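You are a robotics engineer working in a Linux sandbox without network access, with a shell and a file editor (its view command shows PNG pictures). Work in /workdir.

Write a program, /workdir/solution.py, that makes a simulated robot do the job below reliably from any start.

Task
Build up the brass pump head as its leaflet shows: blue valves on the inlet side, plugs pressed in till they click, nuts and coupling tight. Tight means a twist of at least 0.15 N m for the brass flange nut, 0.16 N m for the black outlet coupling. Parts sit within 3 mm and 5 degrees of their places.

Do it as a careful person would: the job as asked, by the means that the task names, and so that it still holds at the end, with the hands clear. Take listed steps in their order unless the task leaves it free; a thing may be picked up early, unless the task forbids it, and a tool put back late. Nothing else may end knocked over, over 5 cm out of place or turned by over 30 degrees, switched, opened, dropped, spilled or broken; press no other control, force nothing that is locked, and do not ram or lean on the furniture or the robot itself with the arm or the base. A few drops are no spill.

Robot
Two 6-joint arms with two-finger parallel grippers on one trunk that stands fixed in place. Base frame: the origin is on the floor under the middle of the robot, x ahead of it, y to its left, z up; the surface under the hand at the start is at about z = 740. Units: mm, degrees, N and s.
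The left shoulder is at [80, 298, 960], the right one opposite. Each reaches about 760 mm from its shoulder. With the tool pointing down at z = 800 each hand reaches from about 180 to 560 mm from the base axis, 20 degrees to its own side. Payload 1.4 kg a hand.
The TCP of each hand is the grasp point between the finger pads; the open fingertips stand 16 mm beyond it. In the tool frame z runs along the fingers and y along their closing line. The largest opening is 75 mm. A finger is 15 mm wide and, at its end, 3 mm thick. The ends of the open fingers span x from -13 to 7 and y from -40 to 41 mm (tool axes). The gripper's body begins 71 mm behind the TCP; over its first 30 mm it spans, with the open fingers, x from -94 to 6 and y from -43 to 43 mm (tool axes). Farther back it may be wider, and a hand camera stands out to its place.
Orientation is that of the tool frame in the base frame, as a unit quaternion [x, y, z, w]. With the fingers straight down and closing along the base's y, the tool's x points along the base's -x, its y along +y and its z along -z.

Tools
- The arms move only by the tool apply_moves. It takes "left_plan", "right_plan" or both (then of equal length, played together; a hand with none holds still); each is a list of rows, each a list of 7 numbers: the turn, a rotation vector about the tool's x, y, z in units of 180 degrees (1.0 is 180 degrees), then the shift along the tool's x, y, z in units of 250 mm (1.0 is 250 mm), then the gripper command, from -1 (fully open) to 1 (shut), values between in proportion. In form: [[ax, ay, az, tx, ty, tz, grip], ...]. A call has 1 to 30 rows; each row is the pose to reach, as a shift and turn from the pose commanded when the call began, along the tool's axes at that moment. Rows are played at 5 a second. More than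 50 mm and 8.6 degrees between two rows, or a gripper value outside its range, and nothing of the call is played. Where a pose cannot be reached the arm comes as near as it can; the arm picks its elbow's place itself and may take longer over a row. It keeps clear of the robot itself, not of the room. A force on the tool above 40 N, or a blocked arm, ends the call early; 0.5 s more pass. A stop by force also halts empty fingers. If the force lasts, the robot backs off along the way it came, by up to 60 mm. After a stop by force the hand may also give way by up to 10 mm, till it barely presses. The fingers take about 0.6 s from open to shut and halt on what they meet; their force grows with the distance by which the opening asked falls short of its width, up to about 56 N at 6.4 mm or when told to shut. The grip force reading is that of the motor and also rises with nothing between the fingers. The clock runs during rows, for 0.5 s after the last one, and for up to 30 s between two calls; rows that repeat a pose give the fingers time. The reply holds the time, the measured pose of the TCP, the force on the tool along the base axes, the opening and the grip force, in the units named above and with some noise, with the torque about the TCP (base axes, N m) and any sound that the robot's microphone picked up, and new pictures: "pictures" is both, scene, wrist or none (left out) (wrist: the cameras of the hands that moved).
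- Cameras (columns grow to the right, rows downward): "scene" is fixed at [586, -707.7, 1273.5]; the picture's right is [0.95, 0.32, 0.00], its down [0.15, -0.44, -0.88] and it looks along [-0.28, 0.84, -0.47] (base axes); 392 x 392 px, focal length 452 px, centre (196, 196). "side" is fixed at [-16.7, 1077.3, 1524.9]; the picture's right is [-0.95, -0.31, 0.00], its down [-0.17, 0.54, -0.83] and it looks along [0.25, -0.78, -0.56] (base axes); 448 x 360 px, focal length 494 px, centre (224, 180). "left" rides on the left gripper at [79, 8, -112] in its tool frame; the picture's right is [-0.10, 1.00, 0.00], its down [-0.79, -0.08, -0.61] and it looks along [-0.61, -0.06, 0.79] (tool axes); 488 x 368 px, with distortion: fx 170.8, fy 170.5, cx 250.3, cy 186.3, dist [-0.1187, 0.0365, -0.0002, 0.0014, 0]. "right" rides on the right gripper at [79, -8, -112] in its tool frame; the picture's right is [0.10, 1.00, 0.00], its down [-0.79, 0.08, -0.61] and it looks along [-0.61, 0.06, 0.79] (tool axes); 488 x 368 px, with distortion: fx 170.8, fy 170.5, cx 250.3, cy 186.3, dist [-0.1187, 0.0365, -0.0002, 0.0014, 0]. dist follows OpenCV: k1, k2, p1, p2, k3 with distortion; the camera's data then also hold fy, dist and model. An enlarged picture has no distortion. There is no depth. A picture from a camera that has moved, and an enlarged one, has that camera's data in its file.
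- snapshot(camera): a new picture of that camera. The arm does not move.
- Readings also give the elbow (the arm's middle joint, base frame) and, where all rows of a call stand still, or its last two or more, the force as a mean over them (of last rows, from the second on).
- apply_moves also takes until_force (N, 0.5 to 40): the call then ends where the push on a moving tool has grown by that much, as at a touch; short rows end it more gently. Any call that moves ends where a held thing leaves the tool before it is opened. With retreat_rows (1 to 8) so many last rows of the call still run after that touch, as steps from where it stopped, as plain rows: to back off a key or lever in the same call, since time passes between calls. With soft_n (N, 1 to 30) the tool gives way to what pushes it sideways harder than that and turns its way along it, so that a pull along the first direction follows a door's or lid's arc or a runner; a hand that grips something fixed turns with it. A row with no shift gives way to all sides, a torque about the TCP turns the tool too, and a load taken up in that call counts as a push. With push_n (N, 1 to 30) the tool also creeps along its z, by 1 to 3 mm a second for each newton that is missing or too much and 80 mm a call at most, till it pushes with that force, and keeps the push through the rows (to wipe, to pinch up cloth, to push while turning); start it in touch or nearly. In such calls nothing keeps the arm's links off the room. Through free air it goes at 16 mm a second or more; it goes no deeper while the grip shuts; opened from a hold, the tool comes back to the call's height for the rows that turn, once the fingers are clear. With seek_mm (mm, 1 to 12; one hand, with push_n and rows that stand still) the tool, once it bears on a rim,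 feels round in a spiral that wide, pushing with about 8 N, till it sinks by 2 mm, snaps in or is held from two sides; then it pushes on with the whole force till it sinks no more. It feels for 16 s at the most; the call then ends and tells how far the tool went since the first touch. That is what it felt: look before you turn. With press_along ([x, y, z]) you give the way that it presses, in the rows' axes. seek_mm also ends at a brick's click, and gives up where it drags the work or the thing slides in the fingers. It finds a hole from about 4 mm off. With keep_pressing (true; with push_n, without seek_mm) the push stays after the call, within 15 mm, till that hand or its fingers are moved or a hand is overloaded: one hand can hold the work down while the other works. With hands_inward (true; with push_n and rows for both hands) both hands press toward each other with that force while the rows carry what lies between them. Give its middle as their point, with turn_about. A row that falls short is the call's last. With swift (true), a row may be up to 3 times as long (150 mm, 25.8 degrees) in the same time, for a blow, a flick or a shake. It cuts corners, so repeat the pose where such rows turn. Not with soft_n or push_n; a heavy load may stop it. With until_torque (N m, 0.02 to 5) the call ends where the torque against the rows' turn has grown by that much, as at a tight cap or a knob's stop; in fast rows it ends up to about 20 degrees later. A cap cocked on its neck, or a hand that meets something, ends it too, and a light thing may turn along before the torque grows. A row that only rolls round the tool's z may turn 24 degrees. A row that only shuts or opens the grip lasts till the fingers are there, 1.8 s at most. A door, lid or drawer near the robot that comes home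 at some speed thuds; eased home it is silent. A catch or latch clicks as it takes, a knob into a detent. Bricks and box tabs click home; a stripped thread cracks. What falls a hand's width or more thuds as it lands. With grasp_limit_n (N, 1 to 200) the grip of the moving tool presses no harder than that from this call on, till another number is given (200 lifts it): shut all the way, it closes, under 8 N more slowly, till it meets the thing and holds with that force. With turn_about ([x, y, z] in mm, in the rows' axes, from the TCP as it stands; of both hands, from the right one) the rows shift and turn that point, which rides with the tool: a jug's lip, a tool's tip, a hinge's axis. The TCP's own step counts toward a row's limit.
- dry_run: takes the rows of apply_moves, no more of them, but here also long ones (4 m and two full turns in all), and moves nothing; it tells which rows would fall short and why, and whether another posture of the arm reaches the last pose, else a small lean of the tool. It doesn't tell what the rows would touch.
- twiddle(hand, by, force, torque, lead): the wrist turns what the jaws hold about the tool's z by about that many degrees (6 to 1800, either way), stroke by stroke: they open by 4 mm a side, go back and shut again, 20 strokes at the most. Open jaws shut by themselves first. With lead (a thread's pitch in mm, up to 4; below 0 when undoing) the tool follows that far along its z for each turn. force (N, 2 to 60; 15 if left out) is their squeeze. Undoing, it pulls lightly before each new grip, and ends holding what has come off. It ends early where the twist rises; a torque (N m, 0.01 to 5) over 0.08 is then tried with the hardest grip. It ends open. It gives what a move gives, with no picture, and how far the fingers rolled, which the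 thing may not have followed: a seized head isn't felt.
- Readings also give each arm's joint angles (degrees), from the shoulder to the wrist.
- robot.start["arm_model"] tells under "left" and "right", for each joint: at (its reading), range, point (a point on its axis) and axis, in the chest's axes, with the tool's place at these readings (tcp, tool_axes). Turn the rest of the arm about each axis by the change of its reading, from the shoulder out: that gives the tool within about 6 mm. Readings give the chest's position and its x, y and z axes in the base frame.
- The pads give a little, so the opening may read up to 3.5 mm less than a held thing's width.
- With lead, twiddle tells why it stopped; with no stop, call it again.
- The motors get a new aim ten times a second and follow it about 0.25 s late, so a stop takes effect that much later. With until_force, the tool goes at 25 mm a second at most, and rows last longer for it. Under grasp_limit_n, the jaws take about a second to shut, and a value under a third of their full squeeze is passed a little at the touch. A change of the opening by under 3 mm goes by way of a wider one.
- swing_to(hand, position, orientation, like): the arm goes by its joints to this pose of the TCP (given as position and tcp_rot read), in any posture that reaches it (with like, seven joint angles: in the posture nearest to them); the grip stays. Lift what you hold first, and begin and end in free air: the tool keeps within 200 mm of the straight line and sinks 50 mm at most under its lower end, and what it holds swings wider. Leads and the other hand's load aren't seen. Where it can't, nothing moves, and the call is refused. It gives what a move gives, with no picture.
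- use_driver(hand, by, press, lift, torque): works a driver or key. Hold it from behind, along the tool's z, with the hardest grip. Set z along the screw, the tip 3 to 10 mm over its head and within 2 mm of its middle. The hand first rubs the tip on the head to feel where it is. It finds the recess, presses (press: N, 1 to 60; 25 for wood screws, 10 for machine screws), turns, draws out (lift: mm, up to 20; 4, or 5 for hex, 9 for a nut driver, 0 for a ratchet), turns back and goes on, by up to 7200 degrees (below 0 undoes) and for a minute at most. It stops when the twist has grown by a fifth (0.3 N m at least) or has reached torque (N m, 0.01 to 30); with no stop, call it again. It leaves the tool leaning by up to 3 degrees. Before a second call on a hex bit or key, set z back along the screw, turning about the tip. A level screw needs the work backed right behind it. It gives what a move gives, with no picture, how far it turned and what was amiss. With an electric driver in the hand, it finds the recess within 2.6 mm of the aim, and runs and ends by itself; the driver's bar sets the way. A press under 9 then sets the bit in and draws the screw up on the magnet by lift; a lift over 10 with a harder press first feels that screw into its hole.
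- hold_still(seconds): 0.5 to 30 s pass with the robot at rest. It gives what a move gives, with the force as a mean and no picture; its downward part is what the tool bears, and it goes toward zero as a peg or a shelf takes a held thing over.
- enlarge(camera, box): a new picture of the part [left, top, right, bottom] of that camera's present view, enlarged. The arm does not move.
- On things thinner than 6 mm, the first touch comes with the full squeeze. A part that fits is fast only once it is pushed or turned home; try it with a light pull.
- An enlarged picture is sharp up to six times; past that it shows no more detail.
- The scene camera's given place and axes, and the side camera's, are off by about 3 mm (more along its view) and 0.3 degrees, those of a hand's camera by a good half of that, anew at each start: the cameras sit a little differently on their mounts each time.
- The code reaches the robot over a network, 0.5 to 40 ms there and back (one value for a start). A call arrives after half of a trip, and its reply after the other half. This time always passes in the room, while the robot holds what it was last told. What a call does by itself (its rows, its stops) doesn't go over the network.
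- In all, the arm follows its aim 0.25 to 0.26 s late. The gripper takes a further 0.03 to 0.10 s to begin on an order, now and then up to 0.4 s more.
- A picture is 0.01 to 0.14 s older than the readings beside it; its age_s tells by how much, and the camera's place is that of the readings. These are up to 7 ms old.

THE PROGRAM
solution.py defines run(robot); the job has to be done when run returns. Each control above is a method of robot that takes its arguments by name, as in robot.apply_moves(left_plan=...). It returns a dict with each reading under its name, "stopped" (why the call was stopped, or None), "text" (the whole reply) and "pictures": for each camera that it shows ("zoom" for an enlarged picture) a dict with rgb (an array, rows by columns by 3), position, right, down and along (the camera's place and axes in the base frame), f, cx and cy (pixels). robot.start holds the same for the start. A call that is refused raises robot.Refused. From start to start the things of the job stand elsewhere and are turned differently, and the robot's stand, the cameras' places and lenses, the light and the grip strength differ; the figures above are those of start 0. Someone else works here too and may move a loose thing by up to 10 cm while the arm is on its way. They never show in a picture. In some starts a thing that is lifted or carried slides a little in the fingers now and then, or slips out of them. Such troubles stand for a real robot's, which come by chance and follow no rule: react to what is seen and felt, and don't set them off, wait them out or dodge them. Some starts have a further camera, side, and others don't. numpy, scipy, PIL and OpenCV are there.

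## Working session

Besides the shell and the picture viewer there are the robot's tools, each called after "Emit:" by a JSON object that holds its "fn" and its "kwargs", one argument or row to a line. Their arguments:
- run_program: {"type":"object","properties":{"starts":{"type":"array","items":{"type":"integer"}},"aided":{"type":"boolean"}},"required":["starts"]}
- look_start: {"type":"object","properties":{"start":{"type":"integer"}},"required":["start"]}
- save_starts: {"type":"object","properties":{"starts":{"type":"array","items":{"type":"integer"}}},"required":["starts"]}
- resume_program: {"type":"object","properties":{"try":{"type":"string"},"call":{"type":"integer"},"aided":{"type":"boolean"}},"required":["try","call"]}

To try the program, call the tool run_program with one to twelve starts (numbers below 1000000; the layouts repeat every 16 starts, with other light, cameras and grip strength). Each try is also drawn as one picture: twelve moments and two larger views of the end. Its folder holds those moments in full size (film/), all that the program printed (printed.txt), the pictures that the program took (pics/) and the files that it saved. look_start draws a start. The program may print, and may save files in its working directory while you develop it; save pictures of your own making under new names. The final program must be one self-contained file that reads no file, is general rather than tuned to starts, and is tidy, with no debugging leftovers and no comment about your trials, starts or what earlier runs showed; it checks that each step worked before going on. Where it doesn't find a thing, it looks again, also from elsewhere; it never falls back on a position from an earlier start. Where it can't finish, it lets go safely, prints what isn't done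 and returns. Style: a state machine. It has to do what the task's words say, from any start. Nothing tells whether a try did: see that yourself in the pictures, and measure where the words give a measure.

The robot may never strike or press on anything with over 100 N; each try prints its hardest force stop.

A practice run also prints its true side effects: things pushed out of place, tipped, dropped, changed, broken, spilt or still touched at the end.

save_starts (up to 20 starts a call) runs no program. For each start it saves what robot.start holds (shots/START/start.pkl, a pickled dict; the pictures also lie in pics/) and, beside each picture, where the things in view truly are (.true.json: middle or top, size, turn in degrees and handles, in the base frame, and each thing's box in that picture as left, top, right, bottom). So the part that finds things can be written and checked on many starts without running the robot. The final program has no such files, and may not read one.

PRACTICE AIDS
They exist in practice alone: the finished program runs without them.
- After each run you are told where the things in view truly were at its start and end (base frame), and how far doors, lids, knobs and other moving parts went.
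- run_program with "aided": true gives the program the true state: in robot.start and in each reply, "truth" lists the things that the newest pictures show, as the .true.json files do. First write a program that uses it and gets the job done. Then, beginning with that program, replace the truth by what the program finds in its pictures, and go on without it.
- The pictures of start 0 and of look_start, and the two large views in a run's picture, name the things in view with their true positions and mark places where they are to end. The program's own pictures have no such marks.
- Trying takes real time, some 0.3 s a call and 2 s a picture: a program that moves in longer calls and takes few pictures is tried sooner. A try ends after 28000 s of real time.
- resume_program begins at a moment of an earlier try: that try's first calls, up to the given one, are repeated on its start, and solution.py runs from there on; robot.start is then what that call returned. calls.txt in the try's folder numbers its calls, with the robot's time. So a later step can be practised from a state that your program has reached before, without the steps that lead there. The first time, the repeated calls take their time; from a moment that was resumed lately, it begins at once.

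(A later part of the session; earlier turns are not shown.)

```bash
cd /workdir && cat src/a_*.py src/b_*.py
```

```text
import copy
import math
from dataclasses import dataclass
from enum import Enum, auto

import cv2
import numpy as np
from scipy.spatial.transform import Rotation

# ----------------------------------------------------------------------------------------------
# Geometry. Lengths are in mm; a twist is a shift and a rotation vector (radians).
# ----------------------------------------------------------------------------------------------

X, Y, Z = np.eye(3)
DEG = math.pi / 180
norm = np.linalg.norm


def unit(v):
    return v / (norm(v, axis=-1, keepdims=True) + 1e-12)


def turn(rotvec):
    return Rotation.from_rotvec(rotvec).as_matrix()


def rotvec(R):
    return Rotation.from_matrix(R).as_rotvec()


def skew(v):
    return np.array([[0, -v[2], v[1]], [v[2], 0, -v[0]], [-v[1], v[0], 0]])


def wrap(angle, period=2 * math.pi):
    return (angle + period / 2) % period - period / 2


def ring(n, start=0.0):
    angles = start + np.arange(n) * 2 * math.pi / n
    return np.c_[np.cos(angles), np.sin(angles), np.zeros(n)]


def spread(shift, angle):
    """Covariance of a twist from its deviations in mm and degrees (one number or three each)."""
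    return np.diag(np.r_[np.ones(3) * shift, np.ones(3) * angle * DEG] ** 2)


class Pose:
    """A rigid placement or a stack of them; pose @ other chains two of them or moves points."""

    def __init__(self, p=(0, 0, 0), R=np.eye(3)):
        self.p, self.R = np.asarray(p, float), np.asarray(R, float)
        if self.p.shape[:-1] != self.R.shape[:-2]:
            self.p, self.R = self.p + 0 * self.R[..., 0], self.R + 0 * self.p[..., None]

    def __matmul__(self, other):
        if isinstance(other, Pose):
            return Pose((self.R @ other.p[..., None])[..., 0] + self.p, self.R @ other.R)
        points = np.asarray(other)
        return points @ self.R.swapaxes(-1, -2) + (self.p if points.ndim == 1 else self.p[..., None, :])

    def __getitem__(self, k):
        return Pose(self.p[k], self.R[k])

    @property
    def inv(self):
        return Pose(-(self.p[..., None, :] @ self.R)[..., 0, :], self.R.swapaxes(-1, -2))

    @property
    def up(self):
        return self.R[..., 2]

    @property
    def tilt(self):
        return np.arccos(np.clip(self.R[..., 2, 2], -1, 1))

    @property
    def yaw(self):
        return np.arctan2(self.R[..., 1, 0] - self.R[..., 0, 1], self.R[..., 0, 0] + self.R[..., 1, 1])

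    @property
    def adjoint(self):
        """Turns a twist in this pose's own axes into one in the outer axes."""
        return np.block([[self.R, skew(self.p) @ self.R], [np.zeros((3, 3)), self.R]])

    def shifted(self, shift):
        return Pose(self.p + shift, self.R)

    def twisted(self, twist):
        return self @ Pose(twist[..., :3], turn(twist[..., 3:]))

    def twist_to(self, other):
        step = self.inv @ other
        return np.concatenate([step.p, rotvec(step.R)], -1)


def spin(axis, angle):
    """The turn about an axis by an angle, or a stack of turns for several angles."""
    return Pose(R=turn(np.multiply.outer(angle, axis)))


def ball(centre, radius):
    """Points all over a sphere."""
    return centre + radius * np.r_[ring(8), [Z, -Z], (ring(8) + Z) * 0.71, (ring(8) - Z) * 0.71]


def spread_about(pose, pivot, shift, angle):
    """Covariance of a pose's twist, from deviations given in the frame pivot."""
    adjoint = (pose.inv @ pivot).adjoint
    return adjoint @ spread(shift, angle) @ adjoint.T


def combinations(*choices):
    """For each list of choices, a column of the table that combines them in every way."""
    return [column.ravel() for column in np.meshgrid(*choices, indexing="ij")]
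# ----------------------------------------------------------------------------------------------
# Shapes of the pump head, its parts and the gripper
# ----------------------------------------------------------------------------------------------

MAT, PLATE, BRASS, RED, BLUE, BLACK, STEEL, WOOD, ANY = range(9)
FACETS = 16
FAR = 25.0    # gaps are not measured beyond this
MAT_Z = 740.0


class Solid:
    """A convex body of one stuff. 'lines' names its sharp edges: top, bottom, side."""

    def moved(self, shift):
        other = copy.copy(self)
        other.z0, other.z1, other.at = self.z0 + shift[2], self.z1 + shift[2], self.at + shift * (X + Y)
        other.offsets, other.corners = self.offsets + self.normals @ shift, self.corners + shift
        other.holes = [(x + shift[0], y + shift[1], r) for x, y, r in self.holes]
        return other


class Round(Solid):
    """An upright cylinder or cone stump."""

    def __init__(self, stuff, z0, z1, r0, r1=None, at=(0, 0), lines="tbs", holes=()):
        self.stuff, self.z0, self.z1, self.lines, self.holes = stuff, z0, z1, lines, holes
        self.r0, self.r1, self.at = r0, r0 if r1 is None else r1, np.r_[at, 0.0]
        self.slope = (self.r0 - self.r1) / (z1 - z0)
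        inset = math.cos(math.pi / FACETS)
        sides = ring(FACETS) + self.slope * inset * Z
        self.normals = np.r_[sides, [Z, -Z]]
        self.offsets = np.r_[sides @ (self.at + z0 * Z) + r0 * inset, z1, -z0]
        self.corners = self.at + np.r_[ring(FACETS) * r0 + z0 * Z, ring(FACETS) * self.r1 + z1 * Z]

    def edges(self, eye, step):
        if "t" in self.lines:
            yield circle_samples(self.at + self.z1 * Z, self.r1, step)
        if "b" in self.lines:
            yield circle_samples(self.at + self.z0 * Z, self.r0, step)
        to_eye = eye - self.at
        cosine = (self.r0 - self.slope * (eye[2] - self.z0)) / (norm(to_eye[:2]) + 1e-9)
        if "s" in self.lines and abs(cosine) < 1:
            for sign in (-1, 1):
                out = ring(1, math.atan2(to_eye[1], to_eye[0]) + sign * math.acos(cosine))[0]
                yield line_samples(self.at + out * self.r0 + self.z0 * Z,
                                   self.at + out * self.r1 + self.z1 * Z, step)


class Prism(Solid):
    """An upright prism over a convex outline that runs anticlockwise."""

    def __init__(self, stuff, z0, z1, outline, lines="tbs", holes=()):
        self.stuff, self.z0, self.z1, self.lines, self.holes = stuff, z0, z1, lines, holes
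        self.at = np.c_[np.array(outline, float)[:, :2], np.zeros(len(outline))]
        sides = unit(np.cross(np.roll(self.at, -1, 0) - self.at, Z))
        repeat = np.arange(FACETS) % len(sides)
        self.normals = np.r_[sides[repeat], [Z, -Z]]
        self.offsets = np.r_[(sides * self.at).sum(1)[repeat], z1, -z0]
        self.corners = np.r_[self.at + z0 * Z, self.at + z1 * Z]

    def edges(self, eye, step):
        for a, b in zip(self.at, np.roll(self.at, -1, 0)):
            if "t" in self.lines:
                yield line_samples(a + self.z1 * Z, b + self.z1 * Z, step)
            if "b" in self.lines:
                yield line_samples(a + self.z0 * Z, b + self.z0 * Z, step)
            if "s" in self.lines:
                yield line_samples(a + self.z0 * Z, a + self.z1 * Z, step)


def box(stuff, x0, x1, y0, y1, z0, z1, **more):
    return Prism(stuff, z0, z1, [(x0, y0), (x1, y0), (x1, y1), (x0, y1)], **more)


def circle_samples(centre, radius, step):
    out = ring(max(10, round(2 * math.pi * radius / step)))
    return centre + radius * out, np.cross(Z, out)


def line_samples(a, b, step):
    n = max(1, round(norm(b - a) / step))
    return a + np.outer((np.arange(n) + 0.5) / n, b - a), np.tile(unit(b - a), (n, 1))


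class Shape:
    """A union of convex solids."""

    def __init__(self, solids):
        self.solids = solids
        self.normals = np.array([s.normals for s in solids], np.float32)
        self.offsets = np.array([s.offsets for s in solids], np.float32)
        self.stuffs = np.array([s.stuff for s in solids])
        self.centres = np.array([s.corners.mean(0) for s in solids])
        self.radii = np.array([norm(s.corners - s.corners.mean(0), axis=1).max() for s in solids])
        self.corners = np.concatenate([s.corners for s in solids])
        self.middle = (self.corners.min(0) + self.corners.max(0)) / 2
        self.radius = norm(self.corners - self.middle, axis=1).max()
        self.height = self.corners[:, 2].max()

    def edges(self, eye, step):
        """Points on the sharp edges and on the outline as seen from eye, with their tangents."""
        found = [e for s in self.solids for e in s.edges(eye, step)]
        found += [circle_samples(np.array([x, y, s.z1]), r, step * 0.7)
                  for s in self.solids for x, y, r in s.holes]
        return tuple(np.concatenate(column) for column in zip(*found))

    def cast(self, eye, rays):
        """Distance and stuff of the first hit of each unit ray; inf and MAT where there is none."""
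        to_centres = self.centres - eye
        miss = (to_centres ** 2).sum(1) - (rays @ to_centres.T) ** 2
        ray, solid = np.nonzero(miss < self.radii ** 2)
        rate = np.einsum("nk,npk->np", rays[ray].astype(np.float32), self.normals[solid]) + 1e-9
        reach = (self.offsets - self.normals @ eye)[solid] / rate
        enter = np.where(rate < 0, reach, 0).max(1, initial=0)
        leave = np.where(rate > 0, reach, np.inf).min(1, initial=np.inf)
        hits = np.full(miss.shape, np.inf)
        hits[ray, solid] = np.where(enter < leave, enter, np.inf)
        distance = hits.min(1)
        return distance, np.where(np.isfinite(distance), self.stuffs[hits.argmin(1)], MAT)

    def gaps(self, centres, radii):
        """How far each ball is from the shape, up to FAR."""
        gaps = np.full(len(centres), FAR)
        near = np.flatnonzero(box_distance(centres, self.corners) < radii + FAR)
        for solid in self.solids if len(near) else ():
            k = near[box_distance(centres[near], solid.corners) < radii[near] + gaps[near]]
            beyond = centres[k] @ solid.normals.T - solid.offsets
            aside, over = beyond[:, :-2].max(1), beyond[:, -2:].max(1)
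            distance = np.where((aside > 0) & (over > 0), np.hypot(aside, over), np.maximum(aside, over))
            gaps[k] = np.minimum(gaps[k], distance - radii[k])
        return gaps


def box_distance(points, corners):
    beyond = np.maximum(corners.min(0) - points, points - corners.max(0))
    return np.maximum(np.maximum(beyond[:, 0], beyond[:, 1]), beyond[:, 2])


# The head's frame lies on the mat under the middle of the six ports, with x from the inlet row to
# the outlet row and the threaded outlet towards -y.
ROW_X, PORT_Y, STUD_Y = 27.0, 43.0, 76.0
PORTS = [(x, y) for x in (-ROW_X, ROW_X) for y in (-PORT_Y, 0.0, PORT_Y)]
STUDS = [(x, y) for x in (-ROW_X, ROW_X) for y in (-STUD_Y, STUD_Y)]
OUTLET = (0.0, -128.0)
PORT_TOP, STUD_TOP, OUTLET_TOP = 56.0, 89.0, 76.0
HEAD = Shape(
    [box(PLATE, -71.7, 71.7, -159.7, 121.7, 1, 7.5),
     box(BRASS, -47.1, 47.1, -91.5, 91.5, 10.5, 32.2, lines="tb"),
     box(BRASS, -16.5, 16.5, -144.5, -91.5, 10.5, 38.5, lines="tb"),
     box(ANY, -13, 13, 91.5, 116, 7.5, 36, lines=""),
     Round(BRASS, 38.5, 52.1, 15, at=OUTLET, lines="ts"),
     Round(BRASS, 52.1, 75.3, 11.8, at=OUTLET, lines="ts", holes=[(*OUTLET, 8.2)])]
    + [box(ANY, x - 3, x + 3, -64, 64, 12, 34, lines="") for x in (-45, 45)]
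    + [Round(BRASS, 32.2, 47, 20.5, 17.4, at=at, lines="") for at in PORTS]
    + [Round(BRASS, 47, 55.3, 16.4, at=at, lines="ts", holes=[(*at, 11.4)]) for at in PORTS]
    + [Round(BRASS, 32.2, 48.1, 9.9, at=at, lines="ts") for at in STUDS]
    + [Round(STEEL, 48.1, 88.3, 3.75, at=at, lines="ts") for at in STUDS]
    + [box(BLACK, x - 11, x + 11, y - 8, y + 8, 7.5, 17, lines="") for x in (-56, 56) for y in (-75, 75)]
    + [Round(STEEL, 17, 20.75, 5.6, at=(x, y), lines="t") for x in (-59, 59) for y in (-75, 75)]
    + [Round(STEEL, 7.5, 12.3, 5.6, at=(x, y), lines="t") for x in (-61, 61) for y in (-149, 111)])


def valve_shape(colour):
    return Shape([Round(ANY, 0, 2.6, 11, lines=""), Round(BLACK, 2.6, 4.9, 11, lines="tb"),
                  Round(ANY, 4.9, 6.2, 11, lines=""), Round(colour, 6.2, 10, 11),
                  Round(colour, 10, 29.3, 7, lines="ts")])


BLUE_VALVE, RED_VALVE = valve_shape(BLUE), valve_shape(RED)
PLUG = Shape([Round(ANY, 0, 2.4, 11, lines="b"), Round(BLACK, 2.4, 4.7, 11, lines="tb"),
              Round(ANY, 4.7, 8, 11, lines=""), Round(ANY, 8, 19, 14, lines="bs"),
              Round(STEEL, 19, 19.6, 14, lines="t")])
NUT = Shape([Round(BRASS, 0.2, 1.8, 11.5, lines="tb"), Prism(BRASS, 1.8, 12.5, ring(6) * 11, lines="s"),
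             Round(BRASS, 12.5, 14, 9.5, lines="t", holes=[(0, 0, 4.2)])])
JETTER = Shape([Round(BRASS, 0, 4, 4.5, 7.9, lines="b"), Round(ANY, 4, 7, 7.9, lines=""),
                Round(BRASS, 7, 8.8, 7.9, lines="t"), Round(BRASS, 8.8, 13, 6.3, lines=""),
                Round(BRASS, 13, 25, 7.9, lines="ts"),
                Round(BRASS, 25, 26, 7.9, 6.7, lines="", holes=[(0, 0, 3.2)])])
COUPLING = Shape([Round(BLACK, 0, 26, 18.2), Round(BRASS, 26, 33, 8, lines=""),
                  Round(STEEL, 33, 49, 5.8, lines="ts"),
                  Round(STEEL, 49, 50, 5.8, 5, lines="", holes=[(0, 0, 2.7)])])
COVER = Shape([box(BLACK, -15, 15, -90, 90, 0, 8, holes=[(0, y, 5) for y in (-STUD_Y, STUD_Y)])])

# One finger in the tool's frame as two convex pieces; y counts outwards from its pad.
TIP = 16.0
FINGER = [np.array([(x, y, z) for z, x0, x1, thick in levels for x in (x0, x1) for y in (0, thick)], float)
          for levels in ([(TIP, -7, 7, 3), (-14, -36, 7, 8)],
                         [(-14, -36, 7, 8), (-55, -85, 8, 22), (-72, -96, 8, 24)])]
PALM = np.array([(x, y, z) for x in (-96, 8) for y in (-46, 46) for z in (-62, -200)], float)


def gripper_pieces(width):
    """Corners of the gripper's convex pieces in the tool's frame."""
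    return [(piece + Y * width / 2) * [1, side, 1] for piece in FINGER for side in (-1, 1)] + [PALM]
```

```bash
cd /workdir && cat src/c_*.py src/d_*.py
```

```text
# ----------------------------------------------------------------------------------------------
# Seeing: colours are sorted into stuffs, and shapes are fitted first to those, then to edges
# ----------------------------------------------------------------------------------------------


def above(value, limit, softness):
    return 0.5 + 0.5 * np.tanh((value - limit) / softness)


def camera_pose(picture):
    return Pose(picture["position"], turn(rotvec(np.c_[picture["right"], picture["down"], picture["along"]])))


def picture_box(lens, points, least=0.0):
    """The box in a camera's plain picture round points given in its frame; None if it shows none."""
    points = points[unit(points)[:, 2] > 0.45]
    if not len(points):
        return None
    flat = points[:, :2] / points[:, 2:]
    k1, k2 = lens.get("dist", (0, 0))[:2]
    square = (flat ** 2).sum(1, keepdims=True)
    pixels = flat * (1 + k1 * square + k2 * square ** 2) * lens["f"] + (lens["cx"], lens["cy"])
    middle, half = (pixels.max(0) + pixels.min(0)) / 2, np.maximum(np.ptp(pixels, axis=0), least) / 2
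    low, high = np.maximum(middle - half, 0), np.minimum(middle + half, lens["rgb"].shape[1::-1])
    return np.r_[low, high].tolist() if (high - low > 10).all() else None


class View:
    """An undistorted picture; pose is where its camera is believed to be, doubt the covariance."""

    def __init__(self, picture, pose=None, doubt=spread(3, 0.3)):
        self.pose, self.doubt = camera_pose(picture) if pose is None else pose, doubt
        self.f, self.centre = picture["f"], np.array([picture["cx"], picture["cy"]]) - 0.5
        self.rgb = np.asarray(picture["rgb"], np.float32)
        self.size = np.array(self.rgb.shape[1::-1])
        self.tone = np.log(cv2.GaussianBlur(self.rgb, (0, 0), 0.7) + 60)
        self.hidden = np.zeros(self.rgb.shape[:2], np.uint8)
        self.stuff = self._sort_colours()

    def _sort_colours(self):
        """How well each pixel suits each stuff, with the green mat as the white balance."""
        r, g, b = np.moveaxis(np.log(cv2.GaussianBlur(self.rgb, (0, 0), 1.0) + 8), 2, 0)
        green, warm = g - (r + b) / 2, (r - b) / 2
        on_mat = (abs(green - 0.13) < 0.04) & (abs(warm) < 0.11)
        mat_green, mat_light = 0.13, math.log(110)
        if on_mat.mean() > 0.03:
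            mat_green, mat_light = np.median(green[on_mat]), np.median(g[on_mat])
            warm = warm - np.median(warm[on_mat])
        greenish = above(green, mat_green * 0.55, 0.02)
        cool, hot = above(-warm, 0.085, 0.03), above(warm, 0.11, 0.04)
        blue, red = above(-warm, 0.25, 0.05), above(-green, 0.14, 0.05) * hot
        yellow = above(green, 0.1 * warm, 0.03)
        paint = above(green, 0.65 * warm, 0.03) * above(warm, 0.35, 0.05) * above(g, mat_light + 0.1, 0.1)
        grey = (1 - greenish) * (1 - hot) * above(warm, -0.12, 0.03)
        return np.dstack([greenish * (1 - cool) * (1 - hot), cool * (1 - blue) * above(green, -0.025, 0.02),
                          hot * yellow * (1 - paint), red, blue, grey * above(mat_light - g, -0.35, 0.15),
                          grey, hot * (1 - yellow) * (1 - red), np.zeros_like(g)]).astype(np.float32)

    def expect(self, place, covariance):
        """Where a thing should be in the camera's frame, with the camera's doubt added to its own."""
        pose = self.pose.inv @ place
        return pose, covariance + pose.inv.adjoint @ self.doubt @ pose.inv.adjoint.T

    def pixels(self, points):
        """Pixels of points given in the camera's frame."""
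        return points[..., :2] / np.maximum(points[..., 2:], 1.0) * self.f + self.centre

    def rays(self, pixels):
        flat = (pixels - self.centre) / self.f
        return unit(np.concatenate([flat, np.ones_like(flat[..., :1])], -1))

    def on_level(self, pixels, z):
        """The points at height z that these pixels show."""
        rays = self.rays(np.asarray(pixels, float)) @ self.pose.R.T
        return self.pose.p + rays * (z - self.pose.p[2]) / np.minimum(rays[..., 2:], -1e-3)

    def hide(self, corners, margin=3.0):
        """Leaves out what a convex body (in the camera's frame) covers."""
        hull = cv2.convexHull(np.clip(self.pixels(corners), -8000, 8000).astype(np.int32))
        cv2.fillConvexPoly(self.hidden, hull, 1)
        width = round(2 * margin * self.f / max(corners[:, 2].max(), 100.0))
        cv2.polylines(self.hidden, [hull], True, 1, max(1, width))

    def index(self, pixels, border=0):
        """Row and column of pixels, and whether the picture shows them."""
        at = np.rint(pixels).astype(int)
        inside = ((at >= border) & (at < self.size - border)).all(-1)
        at = np.clip(at, 0, self.size - 1)
        return at[..., 1], at[..., 0], inside & (self.hidden[at[..., 1], at[..., 0]] == 0)


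@dataclass
class Fit:
    """A shape's pose in a camera's frame, what the picture told of it, and how well it suits."""
    pose: Pose
    information: np.ndarray
    pull: np.ndarray
    support: float
    count: int


def probes(view, shape, pose, count=700, rim=6.0):
    """Points on a shape and just outside its outline, with the stuff that each should show."""
    eye = pose.inv.p
    ahead = unit(shape.middle - eye)
    across = np.linalg.svd(ahead[None])[2][1:]
    to_corners = shape.corners - eye
    flat = np.clip(to_corners @ across.T / np.maximum(to_corners @ ahead, 1.0)[:, None], -1.5, 1.5)
    depth = norm(shape.middle - eye)
    middle, size, angle = cv2.minAreaRect(flat.astype(np.float32))
    size = np.array(size) + 2 * rim / depth
    step = math.sqrt(size.prod() / count)
    grid = np.stack(np.meshgrid(*(np.linspace(-s / 2, s / 2, round(s / step)) for s in size)), -1)
    rays = unit(ahead + (grid.reshape(-1, 2) @ turn(Z * angle * DEG)[:2, :2].T + middle) @ across)
    distance, stuff = shape.cast(eye, rays)
    return eye + rays * np.where(np.isfinite(distance), distance, depth)[:, None], stuff


def colour_scores(view, pose, twists, points, stuff):
    """For each twist of the pose, how well the probes show their stuffs, from -1 to 1."""
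    moved = points @ (pose.R @ turn(twists[:, 3:])).transpose(0, 2, 1) + (pose @ twists[:, :3])[:, None]
    row, column, shown = view.index(view.pixels(moved))
    outside = stuff == MAT
    main = np.bincount(stuff[~outside], minlength=ANY)[:ANY].argmax()
    suits = np.where(outside, view.stuff[row, column, MAT] - view.stuff[row, column, main],
                     2 * view.stuff[row, column, stuff] - 1) * shown
    inside = ~outside & (stuff != ANY)
    return suits @ (0.6 * inside / max(inside.sum(), 1) + 0.4 * outside / max(outside.sum(), 1))


def fit_colours(view, shape, pose, covariance, rounds=7, samples=160):
    """Searches round a pose for the one whose colours suit best; gives it with its score."""
    random = np.random.default_rng(0)
    scale = np.linalg.cholesky(covariance)
    mean, root, best = np.zeros(6), np.eye(6), np.zeros(6)
    for k in range(rounds):
        if k in (0, rounds // 2):
            points, stuff = probes(view, shape, pose.twisted(scale @ mean))
        tries = np.r_[[best, mean], mean + random.standard_normal((samples * (1 if k else 3), 6)) @ root.T]
        scores = colour_scores(view, pose, tries @ scale.T, points, stuff)
        order = np.argsort(0.002 * (tries ** 2).sum(1) - scores)
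        elite = tries[order[:samples // 8]]
        best, mean = elite[0], elite.mean(0)
        root = np.linalg.cholesky(1.2 * np.cov(elite.T) + 0.1 * root @ root.T)
    return pose.twisted(scale @ mean), scores[order[0]]


def visible_edges(view, shape, pose):
    """Edge points that the picture should show, their normals in it, and the stuff on each side."""
    eye = pose.inv.p
    step = max(4 * norm(shape.middle - eye) / view.f, shape.radius / 55)
    points, tangents = shape.edges(eye, min(step, shape.radius / 8))
    seen = pose @ points
    keep = view.index(view.pixels(seen), 4)[2] & (seen[:, 2] > 20)
    keep[keep] = shape.cast(eye, unit(points[keep] - eye))[0] > norm(points[keep] - eye, axis=1) - 0.8
    points, tangents = points[keep], tangents[keep]
    pixels = view.pixels(pose @ points)
    along = unit(view.pixels(pose @ (points + 0.1 * tangents)) - pixels)
    normals = np.c_[-along[:, 1], along[:, 0]]
    aside = normals * np.maximum(2.0, 0.8 * view.f / seen[keep, 2:])
    sides = [shape.cast(eye, view.rays(pixels + s * aside) @ pose.R)[1] for s in (-1, 1)]
    return points, pixels, normals, sides


def edge_candidates(view, pixels, normals, sides, reach, most=4):
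    """Offsets along each normal at which the picture has a likely edge, and their weights."""
    offsets = np.arange(-reach - 1, reach + 1.1, 0.5)
    line = pixels[:, None] + normals[:, None] * offsets[:, None]
    along = np.c_[normals[:, 1], -normals[:, 0]][:, None]
    tone = sum(cv2.remap(view.tone, (line + along * t).astype(np.float32), None, cv2.INTER_CUBIC,
                         borderMode=cv2.BORDER_REPLICATE) for t in (-1.5, 0, 1.5)) / 3
    slope = np.gradient(tone, 0.5, axis=1)
    grey = slope.mean(2, keepdims=True)
    strength = norm(grey + 2 * (slope - grey), axis=2)
    before, here, after = strength[:, :-2], strength[:, 1:-1], strength[:, 2:]
    place = offsets[1:-1] + 0.25 * (after - before) / np.maximum(2 * here - before - after, 1e-6)
    near, far = (view.index(line[:, 1:-1] + normals[:, None] * s)[:2] for s in (-2.5, 2.5))
    a, b = sides[0][:, None], sides[1][:, None]
    change = view.stuff[(*near, a)] - view.stuff[(*far, a)] + view.stuff[(*far, b)] - view.stuff[(*near, b)]
    suits = np.where(a == b, 0.6, 0.15 + np.clip(change, 0, 0.85))
    weight = ((here > before) & (here >= after)) * suits * here ** 2 / (here ** 2 + 0.06 ** 2)
    top = np.argsort(-weight, axis=1)[:, :most]
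    return np.clip(np.take_along_axis(place, top, 1), -99, 99), np.take_along_axis(weight, top, 1)


def fit_edges(view, shape, start, prior, covariance, widths=((5, 3, 2, 1.5), (1.5, 1, 1))):
    """Draws a shape's edges onto the picture's, from the pose start and held by a prior.

    The shape may swell a little as a seventh unknown, so that its size isn't taken for distance.
    """
    pose, stiffness = start, np.eye(7) / 0.15 ** 2
    stiffness[:6, :6] = np.linalg.inv(covariance)
    for stage in widths:
        points, pixels, normals, sides = visible_edges(view, shape, pose)
        if len(points) < 12:
            return Fit(start, np.zeros((6, 6)), np.zeros(6), 0.0, 0)
        places, weights = edge_candidates(view, pixels, normals, sides, 2.5 * stage[0])
        seen = pose @ points
        push = np.c_[normals, -(normals * seen[:, :2]).sum(1) / seen[:, 2]] * view.f / seen[:, 2:] @ pose.R
        jacobian = np.c_[push, np.cross(points, push), (push * (points - shape.middle)).sum(1) / shape.radius]
        step, back = np.zeros(7), np.r_[pose.twist_to(prior), 0]
        for width in np.repeat(stage, 3):
            likely = weights * np.exp(-0.5 * ((places - (jacobian @ step)[:, None]) / width) ** 2)
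            total = likely.sum(1)
            target = (likely * places).sum(1) / (total + 1e-9)
            trust = total / (total + 0.15)
            weighted = jacobian.T * trust * min(1.0, 100 / len(points)) / width
            information = weighted @ jacobian
            step = np.linalg.solve(information + stiffness, weighted @ target + stiffness @ back)
        pose = pose.twisted(step[:6])
    information -= np.outer(information[6], information[6]) / (information[6, 6] + stiffness[6, 6])
    pull = weighted @ (target - jacobian @ step)
    return Fit(pose, information[:6, :6], pull[:6], trust.mean(), len(points))


def fit_shape(view, shape, prior, covariance):
    """Fits edges both from the prior and from where the colours suit, and gives the better fit."""
    starts = (prior, fit_colours(view, shape, prior, covariance)[0])
    return max((fit_edges(view, shape, start, prior, covariance) for start in starts), key=lambda fit: fit.support)
# ----------------------------------------------------------------------------------------------
# The arms. Their joints are: azimuth, shoulder, elbow, wrist pitch, wrist side and roll.
# ----------------------------------------------------------------------------------------------

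AZIMUTH, SHOULDER, ELBOW, PITCH, SIDE, ROLL = range(6)
AXES = (Z, Y, Y, Y, X, Z)
LINKS = np.array([(20, 0, 0), (0, 0, 264), (-60, 0, 245), (0, 0, 74), (0, 0, 0), (44, 0, 166.3)])
LOWEST = np.array([-140, -85, 24, -87, -80, -117]) * DEG
HIGHEST = np.array([140, 115, 172, 87, 80, 117]) * DEG
FRICTION = np.array([0.3, 1.3, 0.75, 0.8, 0.7, 0.8]) * DEG    # how far an aim must lead its joint
BALANCE = np.array([0, -0.2, -0.1, -0.1, 0, 0]) * DEG         # the lead at which a joint is at ease
STIFFNESS = np.array([80, 80, 80, 10, 10, 10]) * 1000.0       # N mm for each radian of lead
OPEN = 75.0


class Mishap(Exception):
    """A step didn't go as it should."""


class Chain:
    """An arm's nominal kinematics, for one set of joint angles or a stack of them."""

    def __init__(self, foot):
        self.foot = np.asarray(foot, float)

    def frames(self, q):
        """The tool's pose, and each joint's axis with a point on it."""
        frame, axes, points = Pose(self.foot), [], []
        for angle, axis, link in zip(np.moveaxis(q, -1, 0), AXES, LINKS):
            frame = frame @ spin(axis, angle)
            axes.append(frame.R @ axis)
            points.append(frame.p)
            frame = frame @ Pose(link)
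        return frame, np.stack(axes, -2), np.stack(points, -2)

    def pose(self, q):
        return self.frames(q)[0]

    def jacobian(self, q, point=(0, 0, 0)):
        """How a point of the tool moves and the tool turns with each joint, in the base's axes."""
        tool, axes, points = self.frames(q)
        return np.r_[np.cross(axes, tool @ point - points).T, axes.T]

    def joints(self, tool):
        """The angles that give a pose; where it is too far, the elbow's is below its range."""
        wrist = tool @ -LINKS[ROLL] - self.foot
        azimuth = np.arctan2(wrist[..., 1], wrist[..., 0])
        R = spin(Z, -azimuth).R @ tool.R
        pitch = np.arctan2(R[..., 0, 2], R[..., 2, 2]) % (2 * math.pi)
        out = norm(wrist[..., :2], axis=-1) - LINKS[AZIMUTH, 0] - LINKS[PITCH, 2] * np.sin(pitch)
        up = wrist[..., 2] - LINKS[PITCH, 2] * np.cos(pitch)
        upper, fore = norm(LINKS[SHOULDER]), norm(LINKS[ELBOW])
        bend = np.arccos(np.clip((out ** 2 + up ** 2 - upper ** 2 - fore ** 2) / (2 * upper * fore), -1, 1))
        shoulder = np.arctan2(out, up) - np.arctan2(fore * np.sin(bend), upper + fore * np.cos(bend))
        elbow = bend - math.atan2(LINKS[ELBOW, 0], LINKS[ELBOW, 2])
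        return np.stack([azimuth, shoulder, elbow, pitch - shoulder - elbow,
                         -np.arcsin(np.clip(R[..., 1, 2], -1, 1)), np.arctan2(R[..., 1, 0], R[..., 1, 1])], -1)


def slack(q):
    """How far joint angles are inside their ranges."""
    return np.minimum(q - LOWEST, HIGHEST - q).min(-1)


class Calibration:
    """What lies between an arm's readings and its hand's true pose, learned by a Kalman filter.

    The state's rows are the joints' offsets, play and sag, a twist of the arm's foot, one of the
    hand, and a remainder that holds only near the posture in which it was seen.
    """

    def __init__(self, chain):
        self.chain, self.seen_at = chain, np.zeros(6)
        self.state = np.zeros((6, 6))
        self.state[1] = np.array([-0.19, -0.11, -0.03, -0.09, -0.15, -0.15]) * DEG
        self.state[2] = np.array([0, 0.07, 0, 0.7, 0.4, 0.35]) * DEG
        self.remainder = spread(0.7, 0.2)
        self.covariance = np.diag(np.r_[
            (np.array([0.7, 0.7, 0.7, 2, 2, 3] + [0.03] * 6 + [0.01, 0.1, 0.1, 0.2, 0.2, 0.5]) * DEG) ** 2,
            np.diag(spread([7, 7, 3], 0.5)), np.diag(spread(2, 0.4)), np.diag(self.remainder)])

    def _causes(self, q, lead):
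        tool, axes, points = self.chain.frames(q)
        lever = (np.cross(Z, (tool @ (-20, 0, -100))[..., None, :] - points) * axes).sum(-1) / 100
        return np.array([np.ones_like(q), np.clip(lead / FRICTION, -1, 1) + 0 * q, lever])

    def _error(self, q, lead):
        return np.einsum("c...j,cj->...j", self._causes(q, lead), self.state[:3])

    @property
    def base(self):
        return Pose(self.chain.foot).twisted(self.state[3]) @ Pose(-self.chain.foot)

    @property
    def hand(self):
        return Pose().twisted(self.state[4] + self.state[5])

    def pose(self, q, lead=0.0):
        return self.base @ self.chain.pose(q + self._error(q, lead)) @ self.hand

    def joints(self, tool):
        q = self.chain.joints(self.base.inv @ tool @ self.hand.inv)
        return q - self._error(q, 0.0)

    def _jacobian(self, q, lead):
        tool = self.chain.pose(q)
        by_joint = np.kron(np.eye(2), tool.R.T) @ self.chain.jacobian(q)
        return np.hstack([by_joint * cause for cause in self._causes(q, lead)]
                         + [(tool.inv @ Pose(self.chain.foot)).adjoint, np.eye(6), np.eye(6)])

    def doubt(self, q, lead):
        """Moves the filter on to this posture and gives the covariance of the hand's twist."""
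        keep = math.exp(-norm(q - self.seen_at) / (25 * DEG) - 0.03)
        self.seen_at = q
        self.state[5] *= keep
        self.covariance[30:] *= keep
        self.covariance[:, 30:] *= keep
        self.covariance[30:, 30:] += (1 - keep ** 2) * self.remainder
        jacobian = self._jacobian(q, lead)
        return jacobian @ self.covariance @ jacobian.T

    def learn(self, q, lead, tool, information, pull):
        """Takes in a sighting of the hand at the pose tool."""
        jacobian = self._jacobian(q, lead)
        self.covariance = np.linalg.inv(np.linalg.inv(self.covariance) + jacobian.T @ information @ jacobian)
        change = self.covariance @ jacobian.T @ (information @ self.pose(q, lead).twist_to(tool) + pull)
        self.state += change.reshape(6, 6)


def row_counts(poses):
    """How many rows each step along a stack of poses takes at full speed."""
    steps = poses[:-1].twist_to(poses[1:])
    return np.maximum(norm(steps[:, :3], axis=1) / 48, norm(steps[:, 3:], axis=1) / (8.3 * DEG))


class Arm:
    """One arm with its gripper and camera. q holds its read joint angles, aim the commanded ones."""

    def __init__(self, robot, side):
        self.robot, self.side = robot, side
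        model = robot.start["arm_model"][side]
        mirror = model["axis"][0][2]
        self.signs = np.array([mirror, 1, 1, 1, mirror, mirror])
        self.chain = Chain(np.r_[model["point"][0][:2], 0] + np.round(robot.start["chest position"]))
        self.calibration = Calibration(self.chain)
        self.lens = robot.start["pictures"][side]
        self.aim = self._angles(model["at"])
        self.mount = self.chain.pose(self.aim).inv @ camera_pose(self.lens)
        self.opening, self.heard = OPEN, ""
        self.rest = np.array([math.copysign(50, self.chain.foot[1]), 0, 100, 75, 0, 0]) * DEG
        self._take(robot.start)

    def _angles(self, reading):
        return (np.delete(reading, 2) - [0, 0, 0, 0, 90, 0]) * self.signs * DEG

    def _take(self, reply):
        q = self._angles(reply[self.side + "_joint angles"])
        jacobian = self.chain.jacobian(q)[:3]
        miss = reply[self.side + "_position"] - self.chain.pose(q).p
        self.q = q + jacobian.T @ np.linalg.solve(jacobian @ jacobian.T + 200 ** 2 * np.eye(3), miss)
        self.width = reply[self.side + "_width"]
        self.force = np.array(reply[self.side + "_wrist_force"])
        self.torque = np.array(reply[self.side + "_ft_torque"])
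        self.heard += str(reply.get("heard", ""))

    @property
    def tool(self):
        return self.calibration.pose(self.q, self.aim - self.q)

    def play(self, aims, opening=None, **options):
        """Sends the joints' aims as rows; tells whether a stop that was asked for ended them."""
        self.opening = self.opening if opening is None else opening
        aims = np.r_[[self.aim], aims]
        counts = np.ceil(1.02 * row_counts(self.chain.pose(aims)) + 1e-6).astype(int)
        aims = np.concatenate([np.linspace(a, b, n + 1)[1:] for a, b, n in zip(aims, aims[1:], counts)])
        for part in np.array_split(aims, math.ceil(len(aims) / 30)):
            steps = self.chain.pose(self.aim).twist_to(self.chain.pose(part))
            rows = np.c_[steps[:, 3:] / math.pi, steps[:, :3] / 250, np.full(len(part), 1 - 2 * self.opening / OPEN)]
            reply = self.robot.apply_moves(**{self.side + "_plan": rows.tolist()}, **options)
            self._take(reply)
            self.aim = part[-1]
            if reply["stopped"] or "out of reach" in reply["text"]:
                self.aim = self.q + BALANCE
                self.anchor()
            if reply["stopped"] and "until_torque" not in options:
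                raise Mishap(f"the {self.side} arm was stopped: {reply['stopped']}")
            if reply["stopped"]:
                return True
        return False

    def anchor(self):
        """Sets the aim outright, for rows count from it and a stop leaves it unknown."""
        tool = self.chain.pose(self.aim)
        self._take(self.robot.swing_to(hand=self.side, position=tool.p.tolist(),
                                       orientation=Rotation.from_matrix(tool.R).as_quat().tolist()))

    @property
    def eased(self):
        """An aim close to the present one at which no joint is about to slip."""
        return self.q + BALANCE + np.clip(self.aim - self.q - BALANCE, -0.4 * FRICTION, 0.4 * FRICTION)

    def bearing_down(self, q, point, force):
        """The aim at which a point of the tool presses down with a force."""
        torques = self.chain.jacobian(q, point)[2] * -force
        return q + BALANCE + torques / STIFFNESS + FRICTION * (np.arange(6) == SHOULDER)

    def follow(self, path, speed=0.9, rest=0, **options):
        """Moves along joint angles, with each aim leading its joint by as much as friction needs."""
        path = np.r_[[self.q], path]
        along = np.r_[0, np.cumsum(row_counts(self.chain.pose(path)) + 1e-9)]
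        count = math.ceil(along[-1] / speed) + 2
        pace = np.minimum(np.minimum(np.arange(count, 0, -1), np.arange(count) + 1), 3)
        stops = np.cumsum(pace) / pace.sum() * along[-1]
        at, way, aims = self.q, np.zeros(6), []
        for q in np.transpose([np.interp(stops, along, angles) for angles in path.T]):
            moves = ((q - at) * way > 0) | (abs(q - at) > 0.1 * DEG)
            at, way = np.where(moves, q, at), np.where(moves, np.sign(q - at), way)
            aims.append(at + BALANCE + FRICTION * way)
        self.play(aims + aims[-1:] * rest, **options)

    def line(self, start, end):
        """The joint angles along the straight way between two poses of the tool."""
        return self.calibration.joints(start.twisted(np.outer(np.linspace(0, 1, 9)[1:], start.twist_to(end))))

    def glide(self, tool, speed=0.3, **options):
        path = self.line(self.tool, tool)
        if slack(path).min() < -1 * DEG:
            raise Mishap(f"the {self.side} arm can't reach there")
        self.follow(np.clip(path, LOWEST, HIGHEST), speed, **options)

    def grip(self, opening, limit=200):
        self.play([self.eased])
        self.play([self.aim], opening, grasp_limit_n=limit)

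    def look(self, points, least=0.0):
        """An enlarged picture round these points, without the gripper; None if they are out of view."""
        box = picture_box(self.lens, (self.tool @ self.mount).inv @ points, least)
        if box is None:
            return None
        picture = self.robot.enlarge(camera=self.side, box=box)["pictures"]["zoom"]
        self.q = self.chain.joints(camera_pose(picture) @ self.mount.inv)
        to_camera = self.mount.inv.adjoint
        doubt = to_camera @ self.calibration.doubt(self.q, self.aim - self.q) @ to_camera.T
        view = View(picture, self.tool @ self.mount, doubt)
        for piece in gripper_pieces(self.width + (7 if self.opening < self.width - 3 else 0)):
            view.hide(self.mount.inv @ piece, 2.0)
        return view

    def learn(self, view, fit, place):
        """Refines the calibration by the fit of a thing whose place is known."""
        to_thing = (self.mount @ fit.pose).inv.adjoint
        self.calibration.learn(self.q, self.aim - self.q, place @ (self.mount @ fit.pose).inv,
                               to_thing.T @ fit.information @ to_thing, -to_thing.T @ fit.pull)
        view.pose = self.tool @ self.mount
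```

```bash
cd /workdir && cat src/e_*.py src/f_*.py src/g_*.py
```

```text
# ----------------------------------------------------------------------------------------------
# The robot's own body: its stand as a shape, and an arm as a cloud of balls (x, y, z, radius)
# ----------------------------------------------------------------------------------------------

STAND_FRONT = 163.0
STAND = Shape([box(BLACK, -65, STAND_FRONT, -436, 436, 804, 857), Round(BLACK, 857, 1500, 45)]
              + [Round(BLACK, 857, 1020, 52, at=(60, y)) for y in (-300, 300)])


def ball_row(a, b, count, radius):
    return np.c_[np.linspace(a, b, count), np.full(count, radius)]


FINGER_BALLS = np.concatenate([
    ball_row((7 - r, r, z), (back + r, r, z), count, r)
    for z, back, r, count in ((14.5, -8, 1.5, 4), (10.5, -12, 1.8, 5), (6, -17, 2.3, 5), (1, -22, 2.7, 5),
                              (-5, -28, 3.2, 6), (-12, -35, 4, 6), (-21, -45, 5.2, 6), (-32, -58, 7, 6),
                              (-45, -74, 9.5, 6), (-62, -96, 11, 6))])
HAND_BALLS = np.concatenate(
    [ball_row((-8, y, -85), (-80, y, -85), 4, 15) for y in (-29, 0, 29)]
    + [ball_row((-44, 0, -115), (-44, 0, -180), 3, 34), ball_row((0, 0, -122), (66, 0, -126), 5, 10),
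       ball_row((88, -6, -126), (88, 6, -126), 2, 15)])
NO_LOAD = np.zeros((0, 4))


def arm_balls(arm, q, width, load=NO_LOAD):
    """Centres for each of a stack of postures, and radii; load has more balls in the tool's frame."""
    fingers = [(FINGER_BALLS + [0, width / 2, 0, 0]) * [1, side, 1, 1] for side in (-1, 1)]
    hand = np.concatenate(fingers + [HAND_BALLS, load])
    _, axes, points = arm.chain.frames(q)
    links = np.concatenate([np.linspace(points[:, ELBOW], points[:, PITCH], 6, axis=1),
                            (points[:, SIDE] - 52 * axes[:, SIDE])[:, None]], 1)
    return np.concatenate([arm.calibration.pose(q) @ hand[:, :3], links], 1), np.r_[hand[:, 3], [42] * 7]
# ----------------------------------------------------------------------------------------------
# The parts, the leaflet's steps, and telling one part from another
# ----------------------------------------------------------------------------------------------


@dataclass(eq=False)
class Kind:
    name: str
    shape: Shape
    stuffs: tuple    # what it mostly looks like
    width: float     # between the pads
    tip: float       # the fingertips stay this far above its base
    sides: int       # from how many directions it can be gripped
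    rim: float       # height of its base over the mat where it meets the head,
    entered: float   # where it is safely in,
    seat: float      # and where it is home
    places: list
    twist: float = 0.0    # N m at which it is tight, if it is screwed on

    @property
    def widest(self):
        return np.ptp(self.shape.corners[:, 0])

    def load(self, held):
        """Balls round the part where the hand holds it."""
        radius = math.hypot(self.widest, self.shape.height) / 2
        reach = Y * max(self.shape.corners[:, 1].max() - radius, 0)
        return ball_row(held @ (self.shape.middle - reach), held @ (self.shape.middle + reach),
                        1 + round(2 * reach[1] / radius), radius)


ROUND = 24
BLUE_VALVES = Kind("blue valve", BLUE_VALVE, (BLUE,), 14, 17, ROUND, 56, 43, 34, PORTS[:3])
RED_VALVES = Kind("red valve", RED_VALVE, (RED,), 14, 17, ROUND, 56, 43, 34, PORTS[3:])
PLUGS = Kind("plug", PLUG, (STEEL,), 28, 11, ROUND, 56, 52, 48, PORTS)
COVERS = Kind("cover", COVER, (STEEL, PLATE), 30, 0, 2, 88.5, 72, 68, [(-ROW_X, 0), (ROW_X, 0)])
NUTS = Kind("nut", NUT, (BRASS,), 19, 4.5, 6, 88.5, 84, 76, STUDS, 0.15)
JETTERS = Kind("jetter", JETTER, (BRASS,), 16, 16, ROUND, 76, 64, 58, [OUTLET])
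COUPLINGS = Kind("coupling", COUPLING, (STEEL,), 36, 12, ROUND, 76, 68, 58, [OUTLET], 0.16)
KINDS = [BLUE_VALVES, RED_VALVES, PLUGS, COVERS, NUTS, JETTERS, COUPLINGS]    # in the leaflet's order


@dataclass(eq=False)
class Part:
    kind: Kind
    pose: Pose
    score: float = 1.0

    @property
    def middle(self):
        return self.pose @ self.kind.shape.middle

    @property
    def lying(self):
        return abs(self.pose.up[2]) < 0.5 and self.kind is not COVERS

    @property
    def heading(self):
        axis = self.pose.up if self.lying else self.pose.R[:, 0]
        return math.atan2(axis[1], axis[0])

    def doubt(self, shift, angle):
        """Covariance of a part at rest whose place is unsure by shift and whose heading by angle."""
        pivot = Pose(self.middle) @ spin(Z, self.heading)
        if self.kind is COVERS:
            return spread_about(self.pose, pivot, [shift, shift, 4], [3, 8, angle])
        if self.lying:
            return spread_about(self.pose, pivot, [shift, shift, 1], [10, 4, angle])
        return spread([shift, shift, 0.3], [0.1, 0.1, angle if self.kind is NUTS else 1])


def resting_parts(kind, point, heading):
    """The ways in which a part may rest at a point, each with a handicap for being less usual."""
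    if kind is COVERS:
        for height, roll, handicap in ((16, 0, 0), (4, 0, 0), (12, -30, 0.02), (12, 30, 0.02)):
            place = Pose([*point[:2], MAT_Z + height]) @ spin(Z, heading) @ spin(Y, roll * DEG)
            yield Part(kind, place @ Pose(-kind.shape.middle)), handicap
        return
    for yaw, tilt, handicap in [(0, 0, 0), (0, 180, 0.05)] + [(yaw, 90, 0.04) for yaw in range(0, 360, 60)]:
        pose = Pose(point) @ spin(Z, yaw * DEG) @ spin(Y, tilt * DEG) @ Pose(-kind.shape.middle)
        yield Part(kind, pose.shifted(Z * (MAT_Z - (pose @ kind.shape.corners)[:, 2].min()))), handicap


def match(view, part, shift, angle):
    """The part moved onto its picture, with a score of how well its colours and edges suit."""
    shape, prior, covariance = part.kind.shape, view.pose.inv @ part.pose, part.doubt(shift, angle)
    fit = fit_edges(view, shape, fit_colours(view, shape, prior, covariance, 5, 80)[0], prior, covariance)
    colours = colour_scores(view, fit.pose, np.zeros((1, 6)), *probes(view, shape, fit.pose))[0]
    return Part(part.kind, view.pose @ fit.pose, (colours + fit.support) / 2 * (fit.count >= 40))


def identify(view, point, heading, kinds):
    """The part that best explains what a picture shows at a point."""
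    rated = [(match(view, part, 6, 25 if kind is not COVERS else 5), handicap)
             for kind in kinds for part, handicap in resting_parts(kind, point, heading)]
    return max(rated, key=lambda pair: pair[0].score - pair[1])[0]
# ----------------------------------------------------------------------------------------------
# The bench: the head as built so far, the loose parts, and a map of where the mat is clear
# ----------------------------------------------------------------------------------------------

CELL = 2.0
LIKELY = 0.56    # the score from which a part is believed in


def level_grid(xs, ys, z):
    return np.stack(np.meshgrid(xs, ys, z), -1)[:, :, 0]


GRID = level_grid(np.arange(-400, 400, CELL), np.arange(-500, 500, CELL), 0.0)


def morph(mask, operation, radius):
    disc = cv2.getStructuringElement(cv2.MORPH_ELLIPSE, (2 * round(radius / CELL) + 1,) * 2)
    return cv2.morphologyEx(mask.astype(np.uint8), operation, disc) > 0


def signed_distance(mask):
    outside, inside = (cv2.distanceTransform(m.astype(np.uint8), cv2.DIST_L2, 5) for m in (~mask, mask))
    return CELL * np.clip(outside - inside, -500, 500)


def find_head(robot, camera):
    """The head's pose from the brass that a camera sees; None if it doesn't show there."""
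    lens = robot.snapshot(camera=camera)["pictures"][camera]
    view = View(robot.enlarge(camera=camera, box=[0, 0, *lens["rgb"].shape[1::-1]])["pictures"]["zoom"])
    cells = level_grid(np.arange(200, 800, 4.0), np.arange(-500, 500, 4.0), MAT_Z + 40)
    row, column, shown = view.index(view.pixels(view.pose.inv @ cells))
    brass = cv2.GaussianBlur(view.stuff[row, column, BRASS] * shown, (0, 0), 12, borderType=cv2.BORDER_CONSTANT)
    for _ in range(3):
        peak = cells.reshape(-1, 3)[brass.argmax()]
        brass[norm(cells - peak, axis=2) < 120] = 0
        frame = picture_box(lens, camera_pose(lens).inv @ ball(peak, 190))
        if frame is None:
            continue
        view = View(robot.enlarge(camera=camera, box=frame)["pictures"]["zoom"])
        guesses = (Pose(peak - 40 * Z) @ spin(Z, yaw * DEG) for yaw in range(0, 360, 40))
        fit = max((fit_shape(view, HEAD, *view.expect(guess, spread([20, 20, 0.1], [0.05, 0.05, 15])))
                   for guess in guesses), key=lambda f: f.support)
        if fit.support > 0.62:
            head = view.pose @ fit.pose
            return Pose([*head.p[:2], MAT_Z]) @ spin(Z, head.yaw)
    return None


class Bench:
    def __init__(self, head):
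        self.head, self.built, self.parts = head, HEAD, []
        self.clear = (head @ GRID)[..., 0] < STAND_FRONT + 20
        self.to_low = self.to_tall = signed_distance(np.zeros_like(self.clear))

    def seat(self, kind, place):
        return self.head @ Pose([*place, kind.seat])

    def build_in(self, kind, place):
        self.built = Shape(self.built.solids + [s.moved(np.r_[place, kind.seat]) for s in kind.shape.solids])

    def things(self, but=None):
        return [(STAND, Pose()), (self.built, self.head)] + [(p.kind.shape, p.pose) for p in self.parts if p is not but]

    def sight(self, arm, view):
        """Calibrates the arm on the head as its picture shows it; tells whether that worked."""
        if view is None:
            return False
        fit = fit_shape(view, self.built, *view.expect(self.head, spread(0.05, 0.02)))
        if fit.support < 0.52 or fit.count < 150:
            return False
        arm.learn(view, fit, self.head)
        return True

    def close_view(self, arm, point, radius):
        """An enlarged picture round a point, without what the robot's own stand hides."""
        view = arm.look(ball(point, radius), 60)
        if view is not None:
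            ahead = [(x, point[1] + y, 857) for x in (STAND_FRONT - 60, STAND_FRONT) for y in range(-200, 201, 20)]
            ahead = view.pose.inv @ np.array(ahead)
            ahead = ahead[unit(ahead)[:, 2] > 0.2]
            if len(ahead) > 2:
                view.hide(ahead, 0.0)
        return view

    def inspect(self, arm, point, heading, kinds):
        """Looks closely at a point and notes the part that lies there, if any."""
        view = self.close_view(arm, point, 115 if COVERS in kinds else 42)
        part = view and identify(view, point, heading, kinds)
        if not part or part.score < LIKELY:
            return None
        self.parts = [other for other in self.parts if norm(other.middle - part.middle) > 16] + [part]
        return part

    def _covered(self, view, things):
        """The cells that these things hide in a picture."""
        mask, eye = np.zeros(GRID.shape[:2], np.uint8), self.head.inv @ view.pose.p
        for shape, pose in things:
            for solid in shape.solids:
                corners = self.head.inv @ pose @ solid.corners
                if corners[:, 2].max() < eye[2] - 10:
                    cells = (eye + (corners - eye) * eye[2] / (eye[2] - corners[:, 2:]) - GRID[0, 0]) / CELL
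                    cv2.fillConvexPoly(mask, cv2.convexHull(np.rint(cells[:, :2]).astype(np.int32)), 1)
        return morph(mask, cv2.MORPH_DILATE, 4)

    def _gone(self, view, part):
        points, stuff = probes(view, part.kind.shape, view.pose.inv @ part.pose, 200)
        row, column, shown = view.index(view.pixels(view.pose.inv @ part.pose @ points[(stuff != MAT) & (stuff != ANY)]))
        return (view.stuff[row, column, MAT] * shown).sum() > 0.6 * len(shown)

    def scan(self, arm, centre, radius):
        """Brings the parts and the map up to date round a point."""
        view = self.close_view(arm, centre, radius)
        if view is None:
            return
        self.parts = [p for p in self.parts if norm(p.middle - centre) > radius or not self._gone(view, p)]
        cells = self.head @ GRID
        row, column, shown = view.index(view.pixels(view.pose.inv @ cells))
        stuff = view.stuff[row, column]
        mat = shown & (stuff[..., MAT] > 0.5)
        odd = shown & ~mat & ~self._covered(view, self.things())
        odd &= ~morph(morph(odd, cv2.MORPH_ERODE, 35), cv2.MORPH_DILATE, 39) & (stuff[..., WOOD] < 0.5)
        count, labels = cv2.connectedComponents(morph(odd, cv2.MORPH_OPEN, 4).astype(np.uint8))
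        for blob in (labels == k for k in range(1, count)):
            middle, size, angle = cv2.minAreaRect(cells[blob][:, :2].astype(np.float32))
            point = view.on_level(view.pixels(view.pose.inv @ np.r_[middle, MAT_Z]), MAT_Z + 11)
            look = stuff[blob].mean(0)
            kinds = [k for k in KINDS if (k is COVERS) == (max(size) > 110) and look[list(k.stuffs)].sum() > 0.15]
            if kinds and blob.sum() > 24 and norm(point - centre) < radius:
                self.inspect(arm, point, (angle + 90 * (size[0] > size[1])) * DEG, kinds)
        self.clear |= mat | self._covered(view, self.things()[1:])

    def chart(self):
        """Whatever isn't clear is taken for low clutter, or for a tall, sloping thing where it is wide."""
        tall = morph(morph(~self.clear, cv2.MORPH_OPEN, 35), cv2.MORPH_DILATE, 16) & ~self.clear
        self.to_tall = signed_distance(morph(tall, cv2.MORPH_CLOSE, 25))
        self.to_low = signed_distance(morph(~self.clear, cv2.MORPH_OPEN, 2))

    def clutter(self, points):
        """How far the low and the tall clutter are from points, seen from above."""
        at = np.rint((self.head.inv @ points - GRID[0, 0])[..., 1::-1] / CELL).astype(int)
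        at = tuple(np.moveaxis(np.clip(at, 0, np.array(GRID.shape[:2]) - 1), -1, 0))
        return self.to_low[at], self.to_tall[at]

    def gaps(self, centres, radii, but=None):
        """How far each ball of a stack of clouds is from known things, from clutter and from the mat."""
        flat, sizes = centres.reshape(-1, 3), np.tile(radii, len(centres))
        known = np.min([shape.gaps(pose.inv @ flat, sizes) for shape, pose in self.things(but)], 0)
        height = centres[..., 2] - MAT_Z
        low, tall = self.clutter(centres)
        clutter = np.minimum(np.maximum(low, height - 14), np.maximum(0.85 * tall + 0.53 * height, height - 170))
        return known.reshape(height.shape), np.minimum(clutter - radii, FAR), height - radii
```

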